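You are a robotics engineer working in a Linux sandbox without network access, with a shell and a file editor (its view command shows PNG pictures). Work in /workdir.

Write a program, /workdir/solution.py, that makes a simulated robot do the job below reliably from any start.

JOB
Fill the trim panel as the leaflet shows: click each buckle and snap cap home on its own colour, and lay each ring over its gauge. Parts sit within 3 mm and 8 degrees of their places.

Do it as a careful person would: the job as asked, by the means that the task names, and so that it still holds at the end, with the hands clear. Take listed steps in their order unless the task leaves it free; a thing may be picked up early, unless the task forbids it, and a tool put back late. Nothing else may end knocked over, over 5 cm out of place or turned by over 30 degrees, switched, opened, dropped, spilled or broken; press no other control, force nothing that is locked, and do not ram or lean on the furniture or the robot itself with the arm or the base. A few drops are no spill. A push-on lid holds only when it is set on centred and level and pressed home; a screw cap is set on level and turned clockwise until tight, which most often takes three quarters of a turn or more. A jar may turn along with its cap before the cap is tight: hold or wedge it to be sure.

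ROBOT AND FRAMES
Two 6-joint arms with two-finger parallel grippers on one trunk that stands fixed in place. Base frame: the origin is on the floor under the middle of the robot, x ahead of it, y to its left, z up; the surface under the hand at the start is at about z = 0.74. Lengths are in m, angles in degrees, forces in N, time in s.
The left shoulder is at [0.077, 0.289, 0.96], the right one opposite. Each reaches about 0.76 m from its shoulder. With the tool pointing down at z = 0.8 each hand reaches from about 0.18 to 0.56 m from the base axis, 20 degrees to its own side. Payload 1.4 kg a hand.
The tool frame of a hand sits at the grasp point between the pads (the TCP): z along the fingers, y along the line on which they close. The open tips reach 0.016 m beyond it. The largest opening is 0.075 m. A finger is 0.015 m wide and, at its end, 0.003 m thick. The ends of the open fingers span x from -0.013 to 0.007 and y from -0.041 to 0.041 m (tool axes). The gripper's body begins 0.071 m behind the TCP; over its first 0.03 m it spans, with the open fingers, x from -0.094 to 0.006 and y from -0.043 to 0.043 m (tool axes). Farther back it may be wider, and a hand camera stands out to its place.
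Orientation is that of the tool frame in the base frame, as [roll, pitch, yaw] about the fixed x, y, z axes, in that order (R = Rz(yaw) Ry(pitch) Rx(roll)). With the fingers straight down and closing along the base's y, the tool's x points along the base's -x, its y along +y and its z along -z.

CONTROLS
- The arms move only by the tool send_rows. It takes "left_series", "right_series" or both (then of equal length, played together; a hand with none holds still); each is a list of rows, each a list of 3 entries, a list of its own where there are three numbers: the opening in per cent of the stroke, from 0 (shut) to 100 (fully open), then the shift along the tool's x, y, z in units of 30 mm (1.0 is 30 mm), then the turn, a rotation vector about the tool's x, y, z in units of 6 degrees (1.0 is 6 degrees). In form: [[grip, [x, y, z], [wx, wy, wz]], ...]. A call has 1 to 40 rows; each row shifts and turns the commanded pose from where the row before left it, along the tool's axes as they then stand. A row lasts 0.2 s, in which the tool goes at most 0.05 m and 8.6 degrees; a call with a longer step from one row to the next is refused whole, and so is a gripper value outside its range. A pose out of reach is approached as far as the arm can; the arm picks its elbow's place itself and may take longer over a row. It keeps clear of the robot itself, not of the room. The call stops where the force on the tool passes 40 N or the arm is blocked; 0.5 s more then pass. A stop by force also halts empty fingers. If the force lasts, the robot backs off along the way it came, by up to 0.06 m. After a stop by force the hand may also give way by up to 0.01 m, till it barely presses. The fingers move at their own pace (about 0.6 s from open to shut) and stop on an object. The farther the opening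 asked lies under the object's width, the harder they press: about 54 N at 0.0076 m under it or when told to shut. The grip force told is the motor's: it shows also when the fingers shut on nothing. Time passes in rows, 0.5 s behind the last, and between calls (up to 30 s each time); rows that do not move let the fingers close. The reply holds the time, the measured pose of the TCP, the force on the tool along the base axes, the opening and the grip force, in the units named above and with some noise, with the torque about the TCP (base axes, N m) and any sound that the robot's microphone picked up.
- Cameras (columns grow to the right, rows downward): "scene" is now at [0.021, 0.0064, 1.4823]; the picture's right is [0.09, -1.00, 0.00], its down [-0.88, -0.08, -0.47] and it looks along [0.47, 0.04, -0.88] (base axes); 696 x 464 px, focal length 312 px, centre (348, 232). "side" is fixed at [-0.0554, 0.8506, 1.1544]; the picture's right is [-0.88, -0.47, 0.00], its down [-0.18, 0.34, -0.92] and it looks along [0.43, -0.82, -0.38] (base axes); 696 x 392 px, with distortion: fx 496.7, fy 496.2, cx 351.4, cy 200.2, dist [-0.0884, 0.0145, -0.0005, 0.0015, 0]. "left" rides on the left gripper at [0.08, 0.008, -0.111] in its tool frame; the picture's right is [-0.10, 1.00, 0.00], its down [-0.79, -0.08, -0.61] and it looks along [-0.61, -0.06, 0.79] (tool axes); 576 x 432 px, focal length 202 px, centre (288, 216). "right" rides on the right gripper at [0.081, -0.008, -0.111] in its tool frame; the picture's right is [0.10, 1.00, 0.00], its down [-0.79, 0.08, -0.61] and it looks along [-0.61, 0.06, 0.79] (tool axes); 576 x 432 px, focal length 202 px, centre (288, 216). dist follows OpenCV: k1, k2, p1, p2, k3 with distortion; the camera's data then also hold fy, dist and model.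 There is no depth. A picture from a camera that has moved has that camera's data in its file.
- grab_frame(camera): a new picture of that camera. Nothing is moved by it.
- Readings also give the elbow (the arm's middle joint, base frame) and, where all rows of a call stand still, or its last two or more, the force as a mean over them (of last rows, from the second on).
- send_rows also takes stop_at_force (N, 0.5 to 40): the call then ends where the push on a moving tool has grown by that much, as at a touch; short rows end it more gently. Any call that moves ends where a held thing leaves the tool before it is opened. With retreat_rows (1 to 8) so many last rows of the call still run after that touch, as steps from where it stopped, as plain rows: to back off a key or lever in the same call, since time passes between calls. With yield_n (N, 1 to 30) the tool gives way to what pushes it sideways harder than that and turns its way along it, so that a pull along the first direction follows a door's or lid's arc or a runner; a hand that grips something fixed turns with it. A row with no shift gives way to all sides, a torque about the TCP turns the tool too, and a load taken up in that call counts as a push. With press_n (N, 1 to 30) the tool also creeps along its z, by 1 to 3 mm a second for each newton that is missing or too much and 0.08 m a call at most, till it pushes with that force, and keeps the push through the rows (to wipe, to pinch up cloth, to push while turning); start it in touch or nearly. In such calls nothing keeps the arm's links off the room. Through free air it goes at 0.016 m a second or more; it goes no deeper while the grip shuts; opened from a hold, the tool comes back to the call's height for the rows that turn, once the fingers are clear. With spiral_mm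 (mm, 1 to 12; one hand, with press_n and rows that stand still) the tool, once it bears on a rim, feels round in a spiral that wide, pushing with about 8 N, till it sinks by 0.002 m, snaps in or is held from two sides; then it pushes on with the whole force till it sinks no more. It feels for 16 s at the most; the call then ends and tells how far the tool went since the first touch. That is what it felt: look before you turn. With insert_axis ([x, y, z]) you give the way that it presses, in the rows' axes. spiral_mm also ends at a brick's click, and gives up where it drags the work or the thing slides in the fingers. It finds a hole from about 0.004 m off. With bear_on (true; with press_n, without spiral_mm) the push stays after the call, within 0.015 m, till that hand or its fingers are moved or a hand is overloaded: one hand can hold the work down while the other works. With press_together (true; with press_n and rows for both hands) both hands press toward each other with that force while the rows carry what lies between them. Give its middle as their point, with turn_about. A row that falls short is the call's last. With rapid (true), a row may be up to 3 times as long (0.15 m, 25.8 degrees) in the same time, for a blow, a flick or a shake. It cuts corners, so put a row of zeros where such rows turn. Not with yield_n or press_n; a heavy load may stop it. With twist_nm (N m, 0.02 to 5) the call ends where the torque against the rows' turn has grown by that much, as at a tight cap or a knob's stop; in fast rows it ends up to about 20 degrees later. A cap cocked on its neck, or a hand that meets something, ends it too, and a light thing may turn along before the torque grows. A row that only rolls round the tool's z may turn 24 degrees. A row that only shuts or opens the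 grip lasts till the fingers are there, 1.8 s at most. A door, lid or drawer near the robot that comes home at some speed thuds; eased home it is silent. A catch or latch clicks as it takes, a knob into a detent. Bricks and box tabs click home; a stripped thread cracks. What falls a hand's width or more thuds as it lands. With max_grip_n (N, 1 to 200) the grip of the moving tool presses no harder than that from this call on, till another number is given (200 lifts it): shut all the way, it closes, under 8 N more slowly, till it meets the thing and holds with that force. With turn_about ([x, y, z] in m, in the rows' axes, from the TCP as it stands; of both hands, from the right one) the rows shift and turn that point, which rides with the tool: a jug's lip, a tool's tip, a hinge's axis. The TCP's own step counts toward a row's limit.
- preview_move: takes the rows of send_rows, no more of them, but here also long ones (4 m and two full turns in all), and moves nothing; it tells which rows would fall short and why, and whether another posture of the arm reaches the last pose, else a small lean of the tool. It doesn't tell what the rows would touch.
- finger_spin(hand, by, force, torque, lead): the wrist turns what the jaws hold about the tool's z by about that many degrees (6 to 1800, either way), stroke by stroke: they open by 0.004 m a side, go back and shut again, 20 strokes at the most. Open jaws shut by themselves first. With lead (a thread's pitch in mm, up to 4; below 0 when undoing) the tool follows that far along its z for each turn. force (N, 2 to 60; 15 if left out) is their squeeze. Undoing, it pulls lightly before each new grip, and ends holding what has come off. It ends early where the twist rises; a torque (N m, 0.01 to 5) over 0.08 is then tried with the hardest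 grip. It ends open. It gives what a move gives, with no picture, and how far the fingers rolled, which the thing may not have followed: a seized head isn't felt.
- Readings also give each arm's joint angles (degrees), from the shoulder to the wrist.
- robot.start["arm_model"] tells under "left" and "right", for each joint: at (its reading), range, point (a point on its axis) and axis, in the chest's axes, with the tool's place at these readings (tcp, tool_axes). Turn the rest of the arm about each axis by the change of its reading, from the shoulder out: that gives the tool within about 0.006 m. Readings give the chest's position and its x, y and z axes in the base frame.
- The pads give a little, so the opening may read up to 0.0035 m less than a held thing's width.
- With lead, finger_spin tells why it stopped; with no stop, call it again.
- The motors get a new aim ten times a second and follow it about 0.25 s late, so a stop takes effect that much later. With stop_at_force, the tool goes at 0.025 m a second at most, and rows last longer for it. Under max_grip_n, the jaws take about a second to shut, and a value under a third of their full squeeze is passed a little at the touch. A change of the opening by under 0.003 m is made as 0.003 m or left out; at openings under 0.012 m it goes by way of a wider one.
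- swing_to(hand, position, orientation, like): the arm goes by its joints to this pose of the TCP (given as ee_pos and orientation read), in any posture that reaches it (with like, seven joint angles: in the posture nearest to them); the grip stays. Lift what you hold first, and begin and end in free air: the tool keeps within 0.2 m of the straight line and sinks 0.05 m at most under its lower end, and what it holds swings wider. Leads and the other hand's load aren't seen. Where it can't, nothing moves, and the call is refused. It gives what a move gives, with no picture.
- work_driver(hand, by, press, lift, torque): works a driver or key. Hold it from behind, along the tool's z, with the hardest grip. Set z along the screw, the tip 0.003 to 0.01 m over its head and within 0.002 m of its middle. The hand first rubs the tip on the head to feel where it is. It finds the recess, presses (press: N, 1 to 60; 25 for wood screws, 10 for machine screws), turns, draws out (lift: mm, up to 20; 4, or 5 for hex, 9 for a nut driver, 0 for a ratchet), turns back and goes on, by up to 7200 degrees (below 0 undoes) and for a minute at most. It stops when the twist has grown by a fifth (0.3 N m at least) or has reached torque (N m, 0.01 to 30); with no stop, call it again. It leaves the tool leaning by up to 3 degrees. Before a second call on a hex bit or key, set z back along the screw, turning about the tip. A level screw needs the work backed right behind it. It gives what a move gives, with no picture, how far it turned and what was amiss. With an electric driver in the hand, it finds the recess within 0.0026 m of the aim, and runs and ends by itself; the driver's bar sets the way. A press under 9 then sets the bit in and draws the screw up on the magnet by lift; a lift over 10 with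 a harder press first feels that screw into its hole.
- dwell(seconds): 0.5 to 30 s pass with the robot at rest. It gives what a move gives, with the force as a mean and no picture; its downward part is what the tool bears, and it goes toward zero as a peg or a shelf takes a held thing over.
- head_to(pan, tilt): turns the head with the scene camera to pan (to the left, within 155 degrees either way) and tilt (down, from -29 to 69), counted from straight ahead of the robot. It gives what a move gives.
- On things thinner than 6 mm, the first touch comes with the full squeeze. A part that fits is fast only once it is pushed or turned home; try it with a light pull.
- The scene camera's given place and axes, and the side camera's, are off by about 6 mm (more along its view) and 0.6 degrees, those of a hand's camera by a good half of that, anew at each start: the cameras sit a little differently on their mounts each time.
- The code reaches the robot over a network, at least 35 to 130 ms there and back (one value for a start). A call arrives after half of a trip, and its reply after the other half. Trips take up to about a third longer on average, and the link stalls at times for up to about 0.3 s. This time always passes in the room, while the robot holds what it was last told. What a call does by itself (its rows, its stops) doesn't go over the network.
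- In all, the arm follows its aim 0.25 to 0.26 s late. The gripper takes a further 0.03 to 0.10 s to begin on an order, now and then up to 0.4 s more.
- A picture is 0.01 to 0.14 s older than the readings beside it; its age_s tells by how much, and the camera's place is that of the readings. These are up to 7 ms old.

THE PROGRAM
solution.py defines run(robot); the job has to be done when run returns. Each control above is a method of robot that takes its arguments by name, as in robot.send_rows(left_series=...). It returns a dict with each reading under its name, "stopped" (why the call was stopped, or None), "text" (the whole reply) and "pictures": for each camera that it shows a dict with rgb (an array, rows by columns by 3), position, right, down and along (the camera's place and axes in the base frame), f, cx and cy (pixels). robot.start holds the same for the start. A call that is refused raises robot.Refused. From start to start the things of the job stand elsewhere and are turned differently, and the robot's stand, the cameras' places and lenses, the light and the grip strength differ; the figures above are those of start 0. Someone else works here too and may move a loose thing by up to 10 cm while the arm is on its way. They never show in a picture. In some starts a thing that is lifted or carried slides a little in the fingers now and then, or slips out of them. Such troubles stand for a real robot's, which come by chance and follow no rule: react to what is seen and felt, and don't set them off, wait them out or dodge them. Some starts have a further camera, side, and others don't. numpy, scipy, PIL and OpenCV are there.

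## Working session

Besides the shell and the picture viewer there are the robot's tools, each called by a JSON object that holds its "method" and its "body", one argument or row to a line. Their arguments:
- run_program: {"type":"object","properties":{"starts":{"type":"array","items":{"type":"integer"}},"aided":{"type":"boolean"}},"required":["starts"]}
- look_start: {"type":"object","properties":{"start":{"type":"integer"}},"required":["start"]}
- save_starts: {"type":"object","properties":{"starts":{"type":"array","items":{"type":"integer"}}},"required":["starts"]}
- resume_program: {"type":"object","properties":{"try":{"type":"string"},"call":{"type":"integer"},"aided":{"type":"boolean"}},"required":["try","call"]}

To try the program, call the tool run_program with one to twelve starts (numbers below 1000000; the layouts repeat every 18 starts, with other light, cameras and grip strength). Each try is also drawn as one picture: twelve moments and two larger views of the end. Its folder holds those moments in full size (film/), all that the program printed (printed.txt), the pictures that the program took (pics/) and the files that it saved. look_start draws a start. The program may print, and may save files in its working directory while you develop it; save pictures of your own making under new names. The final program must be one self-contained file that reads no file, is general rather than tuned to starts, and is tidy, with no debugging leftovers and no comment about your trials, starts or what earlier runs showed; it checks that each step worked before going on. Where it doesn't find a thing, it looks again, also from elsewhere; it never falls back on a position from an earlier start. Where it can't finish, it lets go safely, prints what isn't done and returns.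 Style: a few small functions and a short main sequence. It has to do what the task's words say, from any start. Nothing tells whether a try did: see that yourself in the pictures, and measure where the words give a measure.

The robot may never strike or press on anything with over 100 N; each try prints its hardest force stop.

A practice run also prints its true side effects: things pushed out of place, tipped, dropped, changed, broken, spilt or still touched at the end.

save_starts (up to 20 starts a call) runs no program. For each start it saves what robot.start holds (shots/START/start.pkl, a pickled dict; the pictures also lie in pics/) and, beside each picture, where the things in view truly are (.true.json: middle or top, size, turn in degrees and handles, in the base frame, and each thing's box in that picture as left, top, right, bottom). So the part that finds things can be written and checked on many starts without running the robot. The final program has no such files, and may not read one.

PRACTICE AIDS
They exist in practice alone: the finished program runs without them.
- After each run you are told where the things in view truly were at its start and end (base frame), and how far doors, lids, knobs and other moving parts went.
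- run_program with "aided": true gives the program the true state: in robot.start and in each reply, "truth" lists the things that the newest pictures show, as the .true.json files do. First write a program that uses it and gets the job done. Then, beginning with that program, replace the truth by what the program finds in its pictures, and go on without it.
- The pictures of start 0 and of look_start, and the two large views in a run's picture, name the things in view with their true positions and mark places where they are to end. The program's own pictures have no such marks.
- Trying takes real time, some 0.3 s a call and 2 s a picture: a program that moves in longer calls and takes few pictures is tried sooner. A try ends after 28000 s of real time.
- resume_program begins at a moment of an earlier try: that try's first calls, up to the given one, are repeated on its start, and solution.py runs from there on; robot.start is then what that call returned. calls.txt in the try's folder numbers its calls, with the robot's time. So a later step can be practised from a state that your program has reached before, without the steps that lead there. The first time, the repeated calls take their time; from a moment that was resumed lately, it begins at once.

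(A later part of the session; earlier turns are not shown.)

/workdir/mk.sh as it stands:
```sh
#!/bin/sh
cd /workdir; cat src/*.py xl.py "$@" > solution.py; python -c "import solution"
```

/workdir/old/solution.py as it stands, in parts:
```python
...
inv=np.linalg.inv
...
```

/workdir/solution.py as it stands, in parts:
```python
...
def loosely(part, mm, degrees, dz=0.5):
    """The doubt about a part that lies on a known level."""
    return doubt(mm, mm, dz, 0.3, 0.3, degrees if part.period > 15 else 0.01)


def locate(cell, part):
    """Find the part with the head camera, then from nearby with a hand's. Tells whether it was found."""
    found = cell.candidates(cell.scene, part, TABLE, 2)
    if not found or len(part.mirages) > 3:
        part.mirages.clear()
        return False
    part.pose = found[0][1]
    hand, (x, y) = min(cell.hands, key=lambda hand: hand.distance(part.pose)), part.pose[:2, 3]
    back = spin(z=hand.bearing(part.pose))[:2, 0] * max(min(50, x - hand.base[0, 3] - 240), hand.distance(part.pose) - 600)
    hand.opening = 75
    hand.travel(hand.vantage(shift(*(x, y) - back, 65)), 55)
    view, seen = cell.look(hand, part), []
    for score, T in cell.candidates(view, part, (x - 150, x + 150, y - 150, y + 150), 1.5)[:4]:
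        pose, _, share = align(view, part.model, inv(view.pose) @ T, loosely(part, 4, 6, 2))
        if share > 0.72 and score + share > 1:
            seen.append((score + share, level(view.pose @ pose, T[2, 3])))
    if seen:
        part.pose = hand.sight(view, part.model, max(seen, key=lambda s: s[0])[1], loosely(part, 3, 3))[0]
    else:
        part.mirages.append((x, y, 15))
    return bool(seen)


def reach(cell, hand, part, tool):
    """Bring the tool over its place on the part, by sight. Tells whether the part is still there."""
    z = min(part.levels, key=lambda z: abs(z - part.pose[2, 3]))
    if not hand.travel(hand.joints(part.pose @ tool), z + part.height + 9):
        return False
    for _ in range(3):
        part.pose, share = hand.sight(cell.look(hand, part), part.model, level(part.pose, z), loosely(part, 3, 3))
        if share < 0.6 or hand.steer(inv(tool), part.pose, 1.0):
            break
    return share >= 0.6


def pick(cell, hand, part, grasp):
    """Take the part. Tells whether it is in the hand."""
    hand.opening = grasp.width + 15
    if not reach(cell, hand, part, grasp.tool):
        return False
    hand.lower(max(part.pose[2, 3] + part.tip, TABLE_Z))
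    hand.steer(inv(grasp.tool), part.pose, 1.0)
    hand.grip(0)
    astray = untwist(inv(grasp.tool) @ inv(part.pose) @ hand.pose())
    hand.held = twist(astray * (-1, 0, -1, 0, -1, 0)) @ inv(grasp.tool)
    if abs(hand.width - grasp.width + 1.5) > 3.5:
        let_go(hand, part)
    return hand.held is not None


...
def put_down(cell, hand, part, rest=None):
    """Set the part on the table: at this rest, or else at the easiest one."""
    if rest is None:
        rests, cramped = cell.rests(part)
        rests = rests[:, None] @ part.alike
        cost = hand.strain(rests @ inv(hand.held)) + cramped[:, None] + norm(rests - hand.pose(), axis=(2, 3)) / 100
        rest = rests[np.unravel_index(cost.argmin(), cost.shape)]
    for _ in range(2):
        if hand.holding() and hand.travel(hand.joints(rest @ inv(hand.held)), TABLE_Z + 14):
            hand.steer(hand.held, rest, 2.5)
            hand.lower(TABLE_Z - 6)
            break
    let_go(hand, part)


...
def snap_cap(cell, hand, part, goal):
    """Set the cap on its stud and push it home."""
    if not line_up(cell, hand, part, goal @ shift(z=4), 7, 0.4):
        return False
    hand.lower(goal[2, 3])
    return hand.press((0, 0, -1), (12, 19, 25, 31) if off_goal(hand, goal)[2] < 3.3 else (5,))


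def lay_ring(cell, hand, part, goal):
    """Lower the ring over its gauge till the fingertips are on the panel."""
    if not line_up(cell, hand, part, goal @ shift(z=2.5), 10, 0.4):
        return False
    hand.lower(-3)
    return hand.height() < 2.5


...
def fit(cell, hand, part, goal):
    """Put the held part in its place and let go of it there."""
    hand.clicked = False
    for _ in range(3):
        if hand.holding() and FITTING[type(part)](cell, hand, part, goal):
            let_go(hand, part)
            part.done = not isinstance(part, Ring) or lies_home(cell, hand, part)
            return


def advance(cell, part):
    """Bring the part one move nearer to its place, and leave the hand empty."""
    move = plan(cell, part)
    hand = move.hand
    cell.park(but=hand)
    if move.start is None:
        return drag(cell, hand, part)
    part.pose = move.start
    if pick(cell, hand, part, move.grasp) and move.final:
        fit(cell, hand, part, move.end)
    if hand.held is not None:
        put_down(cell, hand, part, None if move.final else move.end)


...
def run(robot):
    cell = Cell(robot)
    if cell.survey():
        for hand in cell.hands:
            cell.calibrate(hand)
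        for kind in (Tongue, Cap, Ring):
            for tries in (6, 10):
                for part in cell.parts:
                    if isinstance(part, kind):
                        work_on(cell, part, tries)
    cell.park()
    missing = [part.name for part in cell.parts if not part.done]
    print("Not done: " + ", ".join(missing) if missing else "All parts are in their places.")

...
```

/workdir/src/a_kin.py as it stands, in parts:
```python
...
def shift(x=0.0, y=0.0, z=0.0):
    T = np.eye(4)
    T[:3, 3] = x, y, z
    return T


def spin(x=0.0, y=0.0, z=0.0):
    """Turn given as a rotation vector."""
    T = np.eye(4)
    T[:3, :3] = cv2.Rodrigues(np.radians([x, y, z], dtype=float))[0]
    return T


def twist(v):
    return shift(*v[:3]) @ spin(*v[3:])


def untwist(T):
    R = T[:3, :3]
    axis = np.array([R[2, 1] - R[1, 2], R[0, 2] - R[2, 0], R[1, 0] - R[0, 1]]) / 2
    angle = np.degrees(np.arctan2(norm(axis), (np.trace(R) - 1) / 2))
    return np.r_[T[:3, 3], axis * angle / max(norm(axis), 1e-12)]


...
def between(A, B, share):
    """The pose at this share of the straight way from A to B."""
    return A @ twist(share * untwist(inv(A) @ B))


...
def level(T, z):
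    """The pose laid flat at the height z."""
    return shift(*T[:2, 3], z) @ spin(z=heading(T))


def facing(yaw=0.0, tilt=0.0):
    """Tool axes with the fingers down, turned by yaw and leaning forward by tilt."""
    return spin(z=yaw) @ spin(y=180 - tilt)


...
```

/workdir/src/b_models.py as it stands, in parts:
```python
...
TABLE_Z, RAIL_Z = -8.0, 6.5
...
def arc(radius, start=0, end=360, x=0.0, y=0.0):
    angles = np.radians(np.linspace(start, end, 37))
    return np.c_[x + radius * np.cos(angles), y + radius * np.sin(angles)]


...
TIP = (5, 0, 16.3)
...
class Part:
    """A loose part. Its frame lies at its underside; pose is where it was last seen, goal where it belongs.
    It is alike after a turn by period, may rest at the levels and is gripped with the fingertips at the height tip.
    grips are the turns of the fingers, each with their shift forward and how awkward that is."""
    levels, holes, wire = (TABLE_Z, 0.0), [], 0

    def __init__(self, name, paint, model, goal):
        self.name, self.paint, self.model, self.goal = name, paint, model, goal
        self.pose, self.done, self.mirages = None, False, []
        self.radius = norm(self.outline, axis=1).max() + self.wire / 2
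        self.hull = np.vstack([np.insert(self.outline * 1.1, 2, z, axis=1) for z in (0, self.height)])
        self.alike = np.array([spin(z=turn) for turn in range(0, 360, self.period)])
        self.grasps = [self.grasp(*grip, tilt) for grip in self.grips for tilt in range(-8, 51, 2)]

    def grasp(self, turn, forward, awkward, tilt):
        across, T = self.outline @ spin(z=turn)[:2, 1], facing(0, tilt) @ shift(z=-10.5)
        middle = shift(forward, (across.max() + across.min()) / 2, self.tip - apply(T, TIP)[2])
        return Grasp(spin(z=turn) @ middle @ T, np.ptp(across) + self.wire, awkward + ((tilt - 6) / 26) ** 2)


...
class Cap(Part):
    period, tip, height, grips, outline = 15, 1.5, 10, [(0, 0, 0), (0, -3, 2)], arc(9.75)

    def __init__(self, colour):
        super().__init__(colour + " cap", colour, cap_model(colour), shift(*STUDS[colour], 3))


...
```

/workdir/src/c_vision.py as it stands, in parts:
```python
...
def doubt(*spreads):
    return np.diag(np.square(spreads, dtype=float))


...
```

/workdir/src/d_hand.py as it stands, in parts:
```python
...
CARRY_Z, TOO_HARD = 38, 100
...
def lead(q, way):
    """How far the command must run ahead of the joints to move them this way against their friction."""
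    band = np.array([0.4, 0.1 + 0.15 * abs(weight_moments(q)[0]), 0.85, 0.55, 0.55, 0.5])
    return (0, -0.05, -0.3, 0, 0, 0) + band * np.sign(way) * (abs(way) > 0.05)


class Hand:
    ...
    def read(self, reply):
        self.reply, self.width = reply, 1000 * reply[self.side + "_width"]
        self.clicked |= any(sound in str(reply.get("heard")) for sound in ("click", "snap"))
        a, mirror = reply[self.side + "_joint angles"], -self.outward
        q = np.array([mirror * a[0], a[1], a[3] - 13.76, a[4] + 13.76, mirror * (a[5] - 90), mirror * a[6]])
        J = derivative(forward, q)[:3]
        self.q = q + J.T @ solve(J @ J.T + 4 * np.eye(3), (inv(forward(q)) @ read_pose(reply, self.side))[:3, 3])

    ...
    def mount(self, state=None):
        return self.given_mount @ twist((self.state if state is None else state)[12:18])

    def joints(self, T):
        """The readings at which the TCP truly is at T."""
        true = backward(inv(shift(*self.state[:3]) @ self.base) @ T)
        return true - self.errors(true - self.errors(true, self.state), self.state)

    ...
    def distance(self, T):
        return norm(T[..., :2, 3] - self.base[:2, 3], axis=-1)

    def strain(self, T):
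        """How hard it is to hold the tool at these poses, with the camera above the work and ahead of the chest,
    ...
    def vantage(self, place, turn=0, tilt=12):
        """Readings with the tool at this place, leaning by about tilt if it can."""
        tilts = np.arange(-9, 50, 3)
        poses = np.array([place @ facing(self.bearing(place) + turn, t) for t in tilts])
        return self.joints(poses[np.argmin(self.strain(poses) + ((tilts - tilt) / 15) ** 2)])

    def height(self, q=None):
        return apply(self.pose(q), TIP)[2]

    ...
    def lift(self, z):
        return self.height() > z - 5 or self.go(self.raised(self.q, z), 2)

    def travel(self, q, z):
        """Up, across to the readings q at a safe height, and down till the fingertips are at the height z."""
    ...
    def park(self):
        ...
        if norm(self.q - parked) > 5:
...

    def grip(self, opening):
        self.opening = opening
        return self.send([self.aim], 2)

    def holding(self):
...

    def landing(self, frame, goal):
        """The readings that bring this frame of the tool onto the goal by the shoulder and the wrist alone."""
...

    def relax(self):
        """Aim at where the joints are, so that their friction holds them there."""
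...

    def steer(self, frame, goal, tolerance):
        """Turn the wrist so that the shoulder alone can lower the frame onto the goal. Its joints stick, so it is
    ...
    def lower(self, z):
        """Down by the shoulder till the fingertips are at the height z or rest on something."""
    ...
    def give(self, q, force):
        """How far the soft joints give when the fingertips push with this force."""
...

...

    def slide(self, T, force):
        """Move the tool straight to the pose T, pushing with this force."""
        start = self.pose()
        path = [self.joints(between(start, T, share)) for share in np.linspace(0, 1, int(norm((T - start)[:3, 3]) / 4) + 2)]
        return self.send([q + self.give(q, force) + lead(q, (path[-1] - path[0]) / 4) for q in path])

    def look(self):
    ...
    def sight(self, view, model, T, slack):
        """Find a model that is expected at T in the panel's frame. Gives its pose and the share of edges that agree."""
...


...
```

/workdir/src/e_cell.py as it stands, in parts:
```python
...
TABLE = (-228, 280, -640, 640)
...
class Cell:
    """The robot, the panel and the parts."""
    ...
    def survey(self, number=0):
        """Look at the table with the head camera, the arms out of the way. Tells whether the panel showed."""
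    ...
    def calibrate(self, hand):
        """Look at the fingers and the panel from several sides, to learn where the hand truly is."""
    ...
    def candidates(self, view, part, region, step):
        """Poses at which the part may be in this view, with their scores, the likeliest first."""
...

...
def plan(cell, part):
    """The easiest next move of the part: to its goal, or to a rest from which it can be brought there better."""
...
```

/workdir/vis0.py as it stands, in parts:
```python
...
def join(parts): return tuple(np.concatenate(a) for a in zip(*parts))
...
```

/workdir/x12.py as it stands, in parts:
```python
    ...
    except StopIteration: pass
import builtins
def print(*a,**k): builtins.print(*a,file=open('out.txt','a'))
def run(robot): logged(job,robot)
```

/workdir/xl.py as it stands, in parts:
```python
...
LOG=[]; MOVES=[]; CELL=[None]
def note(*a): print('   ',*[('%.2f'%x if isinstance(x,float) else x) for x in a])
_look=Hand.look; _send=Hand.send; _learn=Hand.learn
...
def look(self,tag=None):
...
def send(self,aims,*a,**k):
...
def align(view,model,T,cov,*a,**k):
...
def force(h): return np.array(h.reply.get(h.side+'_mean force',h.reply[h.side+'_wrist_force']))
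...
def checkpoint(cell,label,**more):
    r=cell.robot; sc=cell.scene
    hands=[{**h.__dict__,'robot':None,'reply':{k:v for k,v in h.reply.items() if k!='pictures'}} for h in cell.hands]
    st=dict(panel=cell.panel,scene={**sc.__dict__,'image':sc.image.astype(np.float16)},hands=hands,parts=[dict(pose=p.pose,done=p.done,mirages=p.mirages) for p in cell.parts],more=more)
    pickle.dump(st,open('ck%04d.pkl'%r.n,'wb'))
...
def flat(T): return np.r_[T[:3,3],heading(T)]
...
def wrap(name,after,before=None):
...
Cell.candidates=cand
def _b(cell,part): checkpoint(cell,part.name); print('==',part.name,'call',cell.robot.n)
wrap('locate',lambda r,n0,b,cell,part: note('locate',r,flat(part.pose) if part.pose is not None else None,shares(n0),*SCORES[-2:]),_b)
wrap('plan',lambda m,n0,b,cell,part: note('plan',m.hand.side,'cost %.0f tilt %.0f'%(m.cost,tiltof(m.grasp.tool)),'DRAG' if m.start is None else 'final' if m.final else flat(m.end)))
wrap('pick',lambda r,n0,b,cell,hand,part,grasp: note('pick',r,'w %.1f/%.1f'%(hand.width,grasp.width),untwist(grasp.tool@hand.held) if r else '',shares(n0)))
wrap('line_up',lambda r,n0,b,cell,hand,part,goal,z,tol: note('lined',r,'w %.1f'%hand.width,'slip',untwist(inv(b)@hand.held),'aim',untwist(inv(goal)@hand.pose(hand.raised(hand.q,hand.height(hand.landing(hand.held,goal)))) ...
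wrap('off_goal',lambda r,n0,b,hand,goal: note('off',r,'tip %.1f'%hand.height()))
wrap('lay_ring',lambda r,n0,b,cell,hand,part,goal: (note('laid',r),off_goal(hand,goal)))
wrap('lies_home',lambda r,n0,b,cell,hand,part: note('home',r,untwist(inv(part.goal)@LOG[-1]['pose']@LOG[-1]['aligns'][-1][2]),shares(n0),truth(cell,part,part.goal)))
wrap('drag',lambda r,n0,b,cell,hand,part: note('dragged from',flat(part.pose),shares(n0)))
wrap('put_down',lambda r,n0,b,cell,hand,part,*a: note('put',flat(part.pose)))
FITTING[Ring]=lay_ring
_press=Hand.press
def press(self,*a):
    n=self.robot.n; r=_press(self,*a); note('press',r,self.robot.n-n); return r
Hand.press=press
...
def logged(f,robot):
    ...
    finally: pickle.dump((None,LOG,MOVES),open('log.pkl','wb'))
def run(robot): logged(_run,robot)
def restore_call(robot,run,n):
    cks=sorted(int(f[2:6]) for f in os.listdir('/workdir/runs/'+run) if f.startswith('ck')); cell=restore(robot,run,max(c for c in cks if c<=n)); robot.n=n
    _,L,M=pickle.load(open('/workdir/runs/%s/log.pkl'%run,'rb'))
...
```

```bash
cd /workdir; cp -r src old/src_v2; python - <<'E'
import re
def sub(path,a,b):
    s=open(path).read(); assert s.count(a)==1,(path,a,s.count(a)); open(path,'w').write(s.replace(a,b))
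sub('src/b_models.py','''    grips are the turns of the fingers, each with their shift forward and how awkward that is."""
    levels, holes, wire = (TABLE_Z, 0.0), [], 0
''','''    grips are the turns of the fingers, each with their shift forward and how awkward that is. clarity is how much of
    its outline shows against the table; ajar tells that it was left at its place but not home."""
    levels, holes, wire, hook = (TABLE_Z, 0.0), [], 0, 5
''')
sub('src/b_models.py','''        self.pose, self.done, self.mirages = None, False, []
''','''        self.pose, self.done, self.ajar, self.mirages = None, False, False, []
        self.clarity = 0.75 if paint == "green" else 1.0
''')
sub('src/b_models.py','''    period, tip, height, grips, outline = 15, 1.5, 10, [(0, 0, 0), (0, -3, 2)], arc(9.75)''',
'''    period, tip, height, hook, grips, outline = 15, 1.5, 10, 14, [(0, 0, 0), (0, -3, 2)], arc(9.75)''')
sub('src/d_hand.py','''    def slide(self, T, force):
        """Move the tool straight to the pose T, pushing with this force."""
        start = self.pose()
        path = [self.joints(between(start, T, share)) for share in np.linspace(0, 1, int(norm((T - start)[:3, 3]) / 4) + 2)]
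        return self.send([q + self.give(q, force) + lead(q, (path[-1] - path[0]) / 4) for q in path])
''','''    def rub(self, push, force):
        """Push down lightly and circle with up to this force, so that a part drops where it fits."""
        turns = np.radians(np.arange(0, 1080, 72))
        sizes = force * np.r_[np.linspace(0.5, 1, len(turns) - 1), 0]
        return self.send([self.q + self.give(self.q, (size * np.cos(a), size * np.sin(a), -push)) + lead(self.q, np.eye(6)[1])
                          for a, size in zip(turns, sizes)])

    def slide(self, T, force, sway=0.0):
        """Move the tool straight to the pose T, pushing with this force and swaying to both sides with that one."""
        start = self.pose()
        path = [self.joints(between(start, T, share)) for share in np.linspace(0, 1, int(norm((T - start)[:3, 3]) / 3) + 2)]
        forces = force + np.outer(np.sin((np.arange(len(path)) + 0.5) * np.pi / 2), (0, sway, 0))
        return self.send([q + self.give(q, f) + lead(q, (path[-1] - path[0]) / 4) for q, f in zip(path, forces)])
''')
sub('src/d_hand.py','''        self.opening = opening
''','''        self.opening = min(opening, 75)
''')
E
cat > src/f_skills.py <<'E'

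# ---------------------------------------------------------------- skills

def loosely(part, mm, degrees, dz=0.5, tilt=0.3):
    """The doubt about a part that lies on a known level."""
    return doubt(mm, mm, dz, tilt, tilt, degrees if part.period > 15 else 0.01)


def locate(cell, part):
    """Find the part with the head camera, then from nearby with a hand's. Tells whether it was found."""
    found = cell.candidates(cell.scene, part, TABLE, 2)
    if not found or len(part.mirages) > 3:
        part.mirages.clear()
        return False
    part.pose = found[0][1]
    hand, (x, y) = min(cell.hands, key=lambda hand: hand.distance(part.pose)), part.pose[:2, 3]
    back = spin(z=hand.bearing(part.pose))[:2, 0] * max(min(50, x - hand.base[0, 3] - 240), hand.distance(part.pose) - 600)
    hand.opening = 75
    hand.travel(hand.vantage(shift(*(x, y) - back, 65)), 55)
    view, seen = cell.look(hand, part), []
    for score, T in cell.candidates(view, part, (x - 150, x + 150, y - 150, y + 150), 1.5)[:4]:
        pose, _, share = align(view, part.model, inv(view.pose) @ T, loosely(part, 4, 6, 2))
        if share / part.clarity > max(0.72, 1.1 - score):
            seen.append((score + share, level(view.pose @ pose, T[2, 3])))
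    if seen:
        pose = max(seen, key=lambda s: s[0])[1]
        part.pose = level(hand.sight(view, part.model, pose, loosely(part, 3, 3))[0], pose[2, 3])
    else:
        part.mirages.append((x, y, 15))
    return bool(seen)


def reach(cell, hand, part, tool):
    """Bring the tool over its place on the part, by sight. Tells whether the part is still there."""
    z = part.pose[2, 3]
    slack, enough = (loosely(part, 3, 4, 3, 5), 0.4) if part.ajar else (loosely(part, 3, 3), 0.6)
    part.ajar = False
    if not hand.travel(hand.joints(part.pose @ tool), z + part.height + 9):
        return False
    for _ in range(3):
        pose, share = hand.sight(cell.look(hand, part), part.model, part.pose, slack)
        if share < enough * part.clarity:
            return False
        part.pose = level(pose, z)
        if hand.steer(inv(tool), part.pose, 1.0):
            break
    return True


def pick(cell, hand, part, grasp):
    """Take the part. Tells whether it is in the hand."""
    hand.opening = grasp.width + 15
    if not reach(cell, hand, part, grasp.tool):
        return False
    hand.lower(max(part.pose[2, 3] + part.tip, TABLE_Z))
    hand.steer(inv(grasp.tool), part.pose, 1.0)
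    hand.grip(0)
    astray = untwist(inv(grasp.tool) @ inv(part.pose) @ hand.pose())
    hand.held = twist(astray * (-1, 0, -1, 0, -1, 0)) @ inv(grasp.tool)
    if abs(hand.width - grasp.width + 1.5) > 3.5:
        let_go(hand)
    return hand.held is not None


def let_go(hand, z=CARRY_Z):
    hand.relax()
    hand.grip(max(hand.width + 14, 35))
    hand.held = None
    hand.lift(z)


def drag(cell, hand, part):
    """Draw a part that lies too far for a grasp nearer, the fingertips hooked over it: on its side the hand reaches farther."""
    bearing = hand.bearing(part.pose)
    tips = shift(*part.pose[:3, 3]) @ spin(z=bearing) @ shift(part.hook, 0, part.height - 1)
    tilts = np.arange(42, 62, 2)
    tools = np.array([tips @ facing(0, tilt) @ spin(z=90 * hand.outward) @ shift(*-np.array(TIP)) for tilt in tilts])
    hand.opening = 0
    if reach(cell, hand, part, inv(part.pose) @ tools[np.argmin(hand.strain(tools) + tilts)]):
        ways = np.concatenate([arc(length, bearing + 145, bearing + 215) for length in range(15, 80, 5)])
        lines = part.pose[:2, 3] + ways[:, None] * np.linspace(0, 1, 13)[:, None]
        room = cell.room(part, lines)
        tight = np.maximum(0, np.minimum(room[:, :1], part.radius + 8) - room).max(1)
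        far = np.maximum(norm(lines[:, -1] - hand.base[:2, 3], axis=1), 650)
        hand.lower(part.pose[2, 3] + 2)
        hand.slide(shift(*ways[np.argmin(far + 3 * tight + 0.1 * norm(ways, axis=1))]) @ hand.pose(), (0, 0, -3))
    hand.lift(CARRY_Z)


def put_down(cell, hand, part, rest=None):
    """Set the part on the table: at this rest, or else at the easiest one."""
    if rest is None:
        rests, cramped = cell.rests(part)
        rests = rests[:, None] @ part.alike
        cost = hand.strain(rests @ inv(hand.held)) + cramped[:, None] + norm(rests - hand.pose(), axis=(2, 3)) / 100
        rest = rests[np.unravel_index(cost.argmin(), cost.shape)]
    for _ in range(2):
        if hand.holding() and hand.travel(hand.joints(rest @ inv(hand.held)), TABLE_Z + 14):
            hand.steer(hand.held, rest, 2.5)
            hand.lower(TABLE_Z - 6)
            break
    let_go(hand)


def inspect_hold(cell, hand, part, taken):
    """See how the part, taken at this pose of the tool's frame, sits in the fingers now."""
    view, slack = cell.look(hand, part), doubt(2.5, 1, 1, 1, 3, 4 if part.period > 15 else 0.01)
    best, hand.held = 0.5 * part.clarity, taken
    for scale in (1, 10):
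        if best < 0.7 * part.clarity:
            pose, _, share = align(view, part.model, inv(hand.mount()) @ taken, scale * slack)
            if share > best + 0.01 * scale:
                best, hand.held = share, hand.mount() @ pose


def off_goal(hand, goal):
    return untwist(inv(goal) @ hand.pose() @ hand.held)


def line_up(cell, hand, part, goal, z, tolerance):
    """Carry the part to z above the goal and line it up, by sight. Tells whether it is there, and level."""
    taken, tool = hand.held, goal @ inv(hand.held)
    if hand.strain(tool) > TOO_HARD + 20 or not hand.travel(hand.joints(tool), goal[2, 3] + part.tip + z):
        return False
    for _ in range(5):
        inspect_hold(cell, hand, part, taken)
        if not hand.holding() or norm(off_goal(hand, goal)[3:5]) > 7:
            return False
        if hand.steer(hand.held, goal, tolerance):
            break
    return True


def in_socket(hand, goal):
    return all(abs(off_goal(hand, goal)[:3] + (10, 0, 0)) < (15, 6, 6))


def click_buckle(cell, hand, part, goal):
    """Slide the tongue in, swaying and with its prongs raised, and push it home. Tells whether it stays in its socket."""
    if not in_socket(hand, goal):
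        start = goal @ shift(-31, 0, 0.5) @ spin(y=-2.2)
        if not line_up(cell, hand, part, start, 9, 0.6):
            return False
        hand.lower(hand.height(hand.landing(hand.held, start)))
        hand.steer(hand.held, start, 0.6)
    for push in (1.2, 2.0):
        if off_goal(hand, goal)[0] < -7:
            hand.slide(goal @ shift(x=-6) @ spin(y=-1.1) @ inv(hand.held), (push, 0, -0.5), 2.2)
    if all(abs(off_goal(hand, goal)[:3] + (3, 0, 0)) < (6, 3.5, 3)):
        hand.press((1, 0, -0.08), (20, 25, 30, 35))
    for pull in (0.5, 2, 5):
        if not hand.clicked and in_socket(hand, goal):
            hand.slide(goal @ shift(x=-33) @ inv(hand.held), (-pull, 0, 0), pull / 2)
    return hand.clicked or in_socket(hand, goal)


def snap_cap(cell, hand, part, goal):
    """Set the cap on its stud and push it home."""
    if not line_up(cell, hand, part, goal @ shift(z=4), 7, 0.4):
        return False
    hand.lower(goal[2, 3])
    if off_goal(hand, goal)[2] > 3.3:
        hand.rub(2, 2)
    return off_goal(hand, goal)[2] < 3.3 and hand.press((0, 0, -1), (12, 19, 25, 31)) or hand.clicked


def lay_ring(cell, hand, part, goal):
    """Lower the ring over its gauge till the fingertips are on the panel."""
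    if not line_up(cell, hand, part, goal @ shift(z=2.5), 10, 0.4):
        return False
    hand.lower(-3)
    if hand.height() > 1.5:
        hand.rub(1.5, 2)
    return hand.height() < 2.5


def lies_home(cell, hand, part):
    """Whether the part is seen flat in its place."""
    view = cell.look(hand, part)
    pose, _, share = align(view, part.model, inv(view.pose) @ part.goal, doubt(3, 3, 1, 4, 4, 4))
    off = untwist(inv(part.goal) @ view.pose @ pose)
    return share > 0.5 and norm(off[:2]) < 2.8 and norm(off[3:5]) < 4.5 and (abs(off[5]) < 7.5 or part.period == 15)


# ---------------------------------------------------------------- the job

FITTING = {Tongue: click_buckle, Cap: snap_cap, Ring: lay_ring}


def fit(cell, hand, part, goal):
    """Put the held part in its place and let go of it there."""
    hand.clicked = False
    for _ in range(4):
        if hand.holding() and FITTING[type(part)](cell, hand, part, goal):
            part.pose = level(hand.pose() @ hand.held, 0)
            let_go(hand, CARRY_Z if hand.clicked else 70)
            part.done = hand.clicked or lies_home(cell, hand, part)
            part.ajar = not part.done
            return


def advance(cell, part):
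    """Bring the part one move nearer to its place, and leave the hand empty."""
    move = plan(cell, part)
    hand = move.hand
    cell.park(but=hand)
    if move.start is None:
        return drag(cell, hand, part)
    part.pose = move.start
    if pick(cell, hand, part, move.grasp) and move.final:
        fit(cell, hand, part, move.end)
    if hand.held is not None:
        put_down(cell, hand, part, None if move.final else move.end)


def work_on(cell, part, tries):
    for number in range(tries):
        if not part.done and cell.survey(number // 2) and (part.ajar or locate(cell, part)):
            advance(cell, part)


def run(robot):
    cell = Cell(robot)
    if cell.survey():
        for hand in cell.hands:
            cell.calibrate(hand)
        for kind in (Tongue, Cap, Ring):
            for tries in (6, 10):
                for part in cell.parts:
                    if isinstance(part, kind):
                        work_on(cell, part, tries)
    cell.park()
    missing = [part.name for part in cell.parts if not part.done]
    print("Not done: " + ", ".join(missing) if missing else "All parts are in their places.")
E
python - <<'E'
s=open('/workdir/xl.py').read()
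s=s.replace("def note(*a):","""import builtins
def print(*a,**k):
    with open('out.txt','a') as f: builtins.print(*a,file=f)
if not os.environ.get('XL_FILE') and os.getcwd()=='/workdir': print=builtins.print
def note(*a):""")
s=s.replace("parts=[dict(pose=p.pose,done=p.done,mirages=p.mirages)","parts=[dict(pose=p.pose,done=p.done,ajar=p.ajar,mirages=p.mirages)")
s=s.replace("def _b(cell,part): checkpoint(cell,part.name); print('==',part.name,'call',cell.robot.n)","def _b(cell,part): checkpoint(cell,part.name); print('==',part.name,'call',cell.robot.n)\ndef _b2(cell,part):\n    if part.ajar: _b(cell,part); note('AJAR')")
s=s.replace("'final' if m.final else flat(m.end)))","'final' if m.final else flat(m.end)),_b2)")
s=s.replace("wrap('off_goal',lambda r,n0,b,hand,goal: note('off',r,'tip %.1f'%hand.height()))\n","""GOAL=[None]
_fit=fit
def fit(cell,hand,part,goal):
    GOAL[0]=goal; _fit(cell,hand,part,goal); GOAL[0]=None
def offs(h): return (off_goal(h,GOAL[0]),'tip %.1f'%h.height()) if GOAL[0] is not None and h.held is not None else ()
def mwrap(name):
    f=getattr(Hand,name)
    def g(h,*a):
        r=f(h,*a)
        if offs(h): note(name,*offs(h))
        return r
    setattr(Hand,name,g)
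for _n in ('lower','slide','rub'): mwrap(_n)
""")
s=s.replace("wrap('lay_ring',lambda r,n0,b,cell,hand,part,goal: (note('laid',r),off_goal(hand,goal)))\n","").replace("FITTING[Ring]=lay_ring\n","")
s=s.replace("note('put',flat(part.pose))","note('put',flat(hand.pose()))")
s=s.replace("note('press',r,self.robot.n-n)","note('press',r,self.robot.n-n,*offs(self))")
s=s.replace("def run(robot): logged(_run,robot)","def run(robot):\n    logged(_run,robot); builtins.print(open('out.txt').read().split('\\n')[-2])")
open('/workdir/xl.py','w').write(s)
E
./mk.sh; cat runs/030_start0/printed.txt | head; grep -n "getcwd" xl.py
```

```text
8:if not os.environ.get('XL_FILE') and os.getcwd()=='/workdir': print=builtins.print
```

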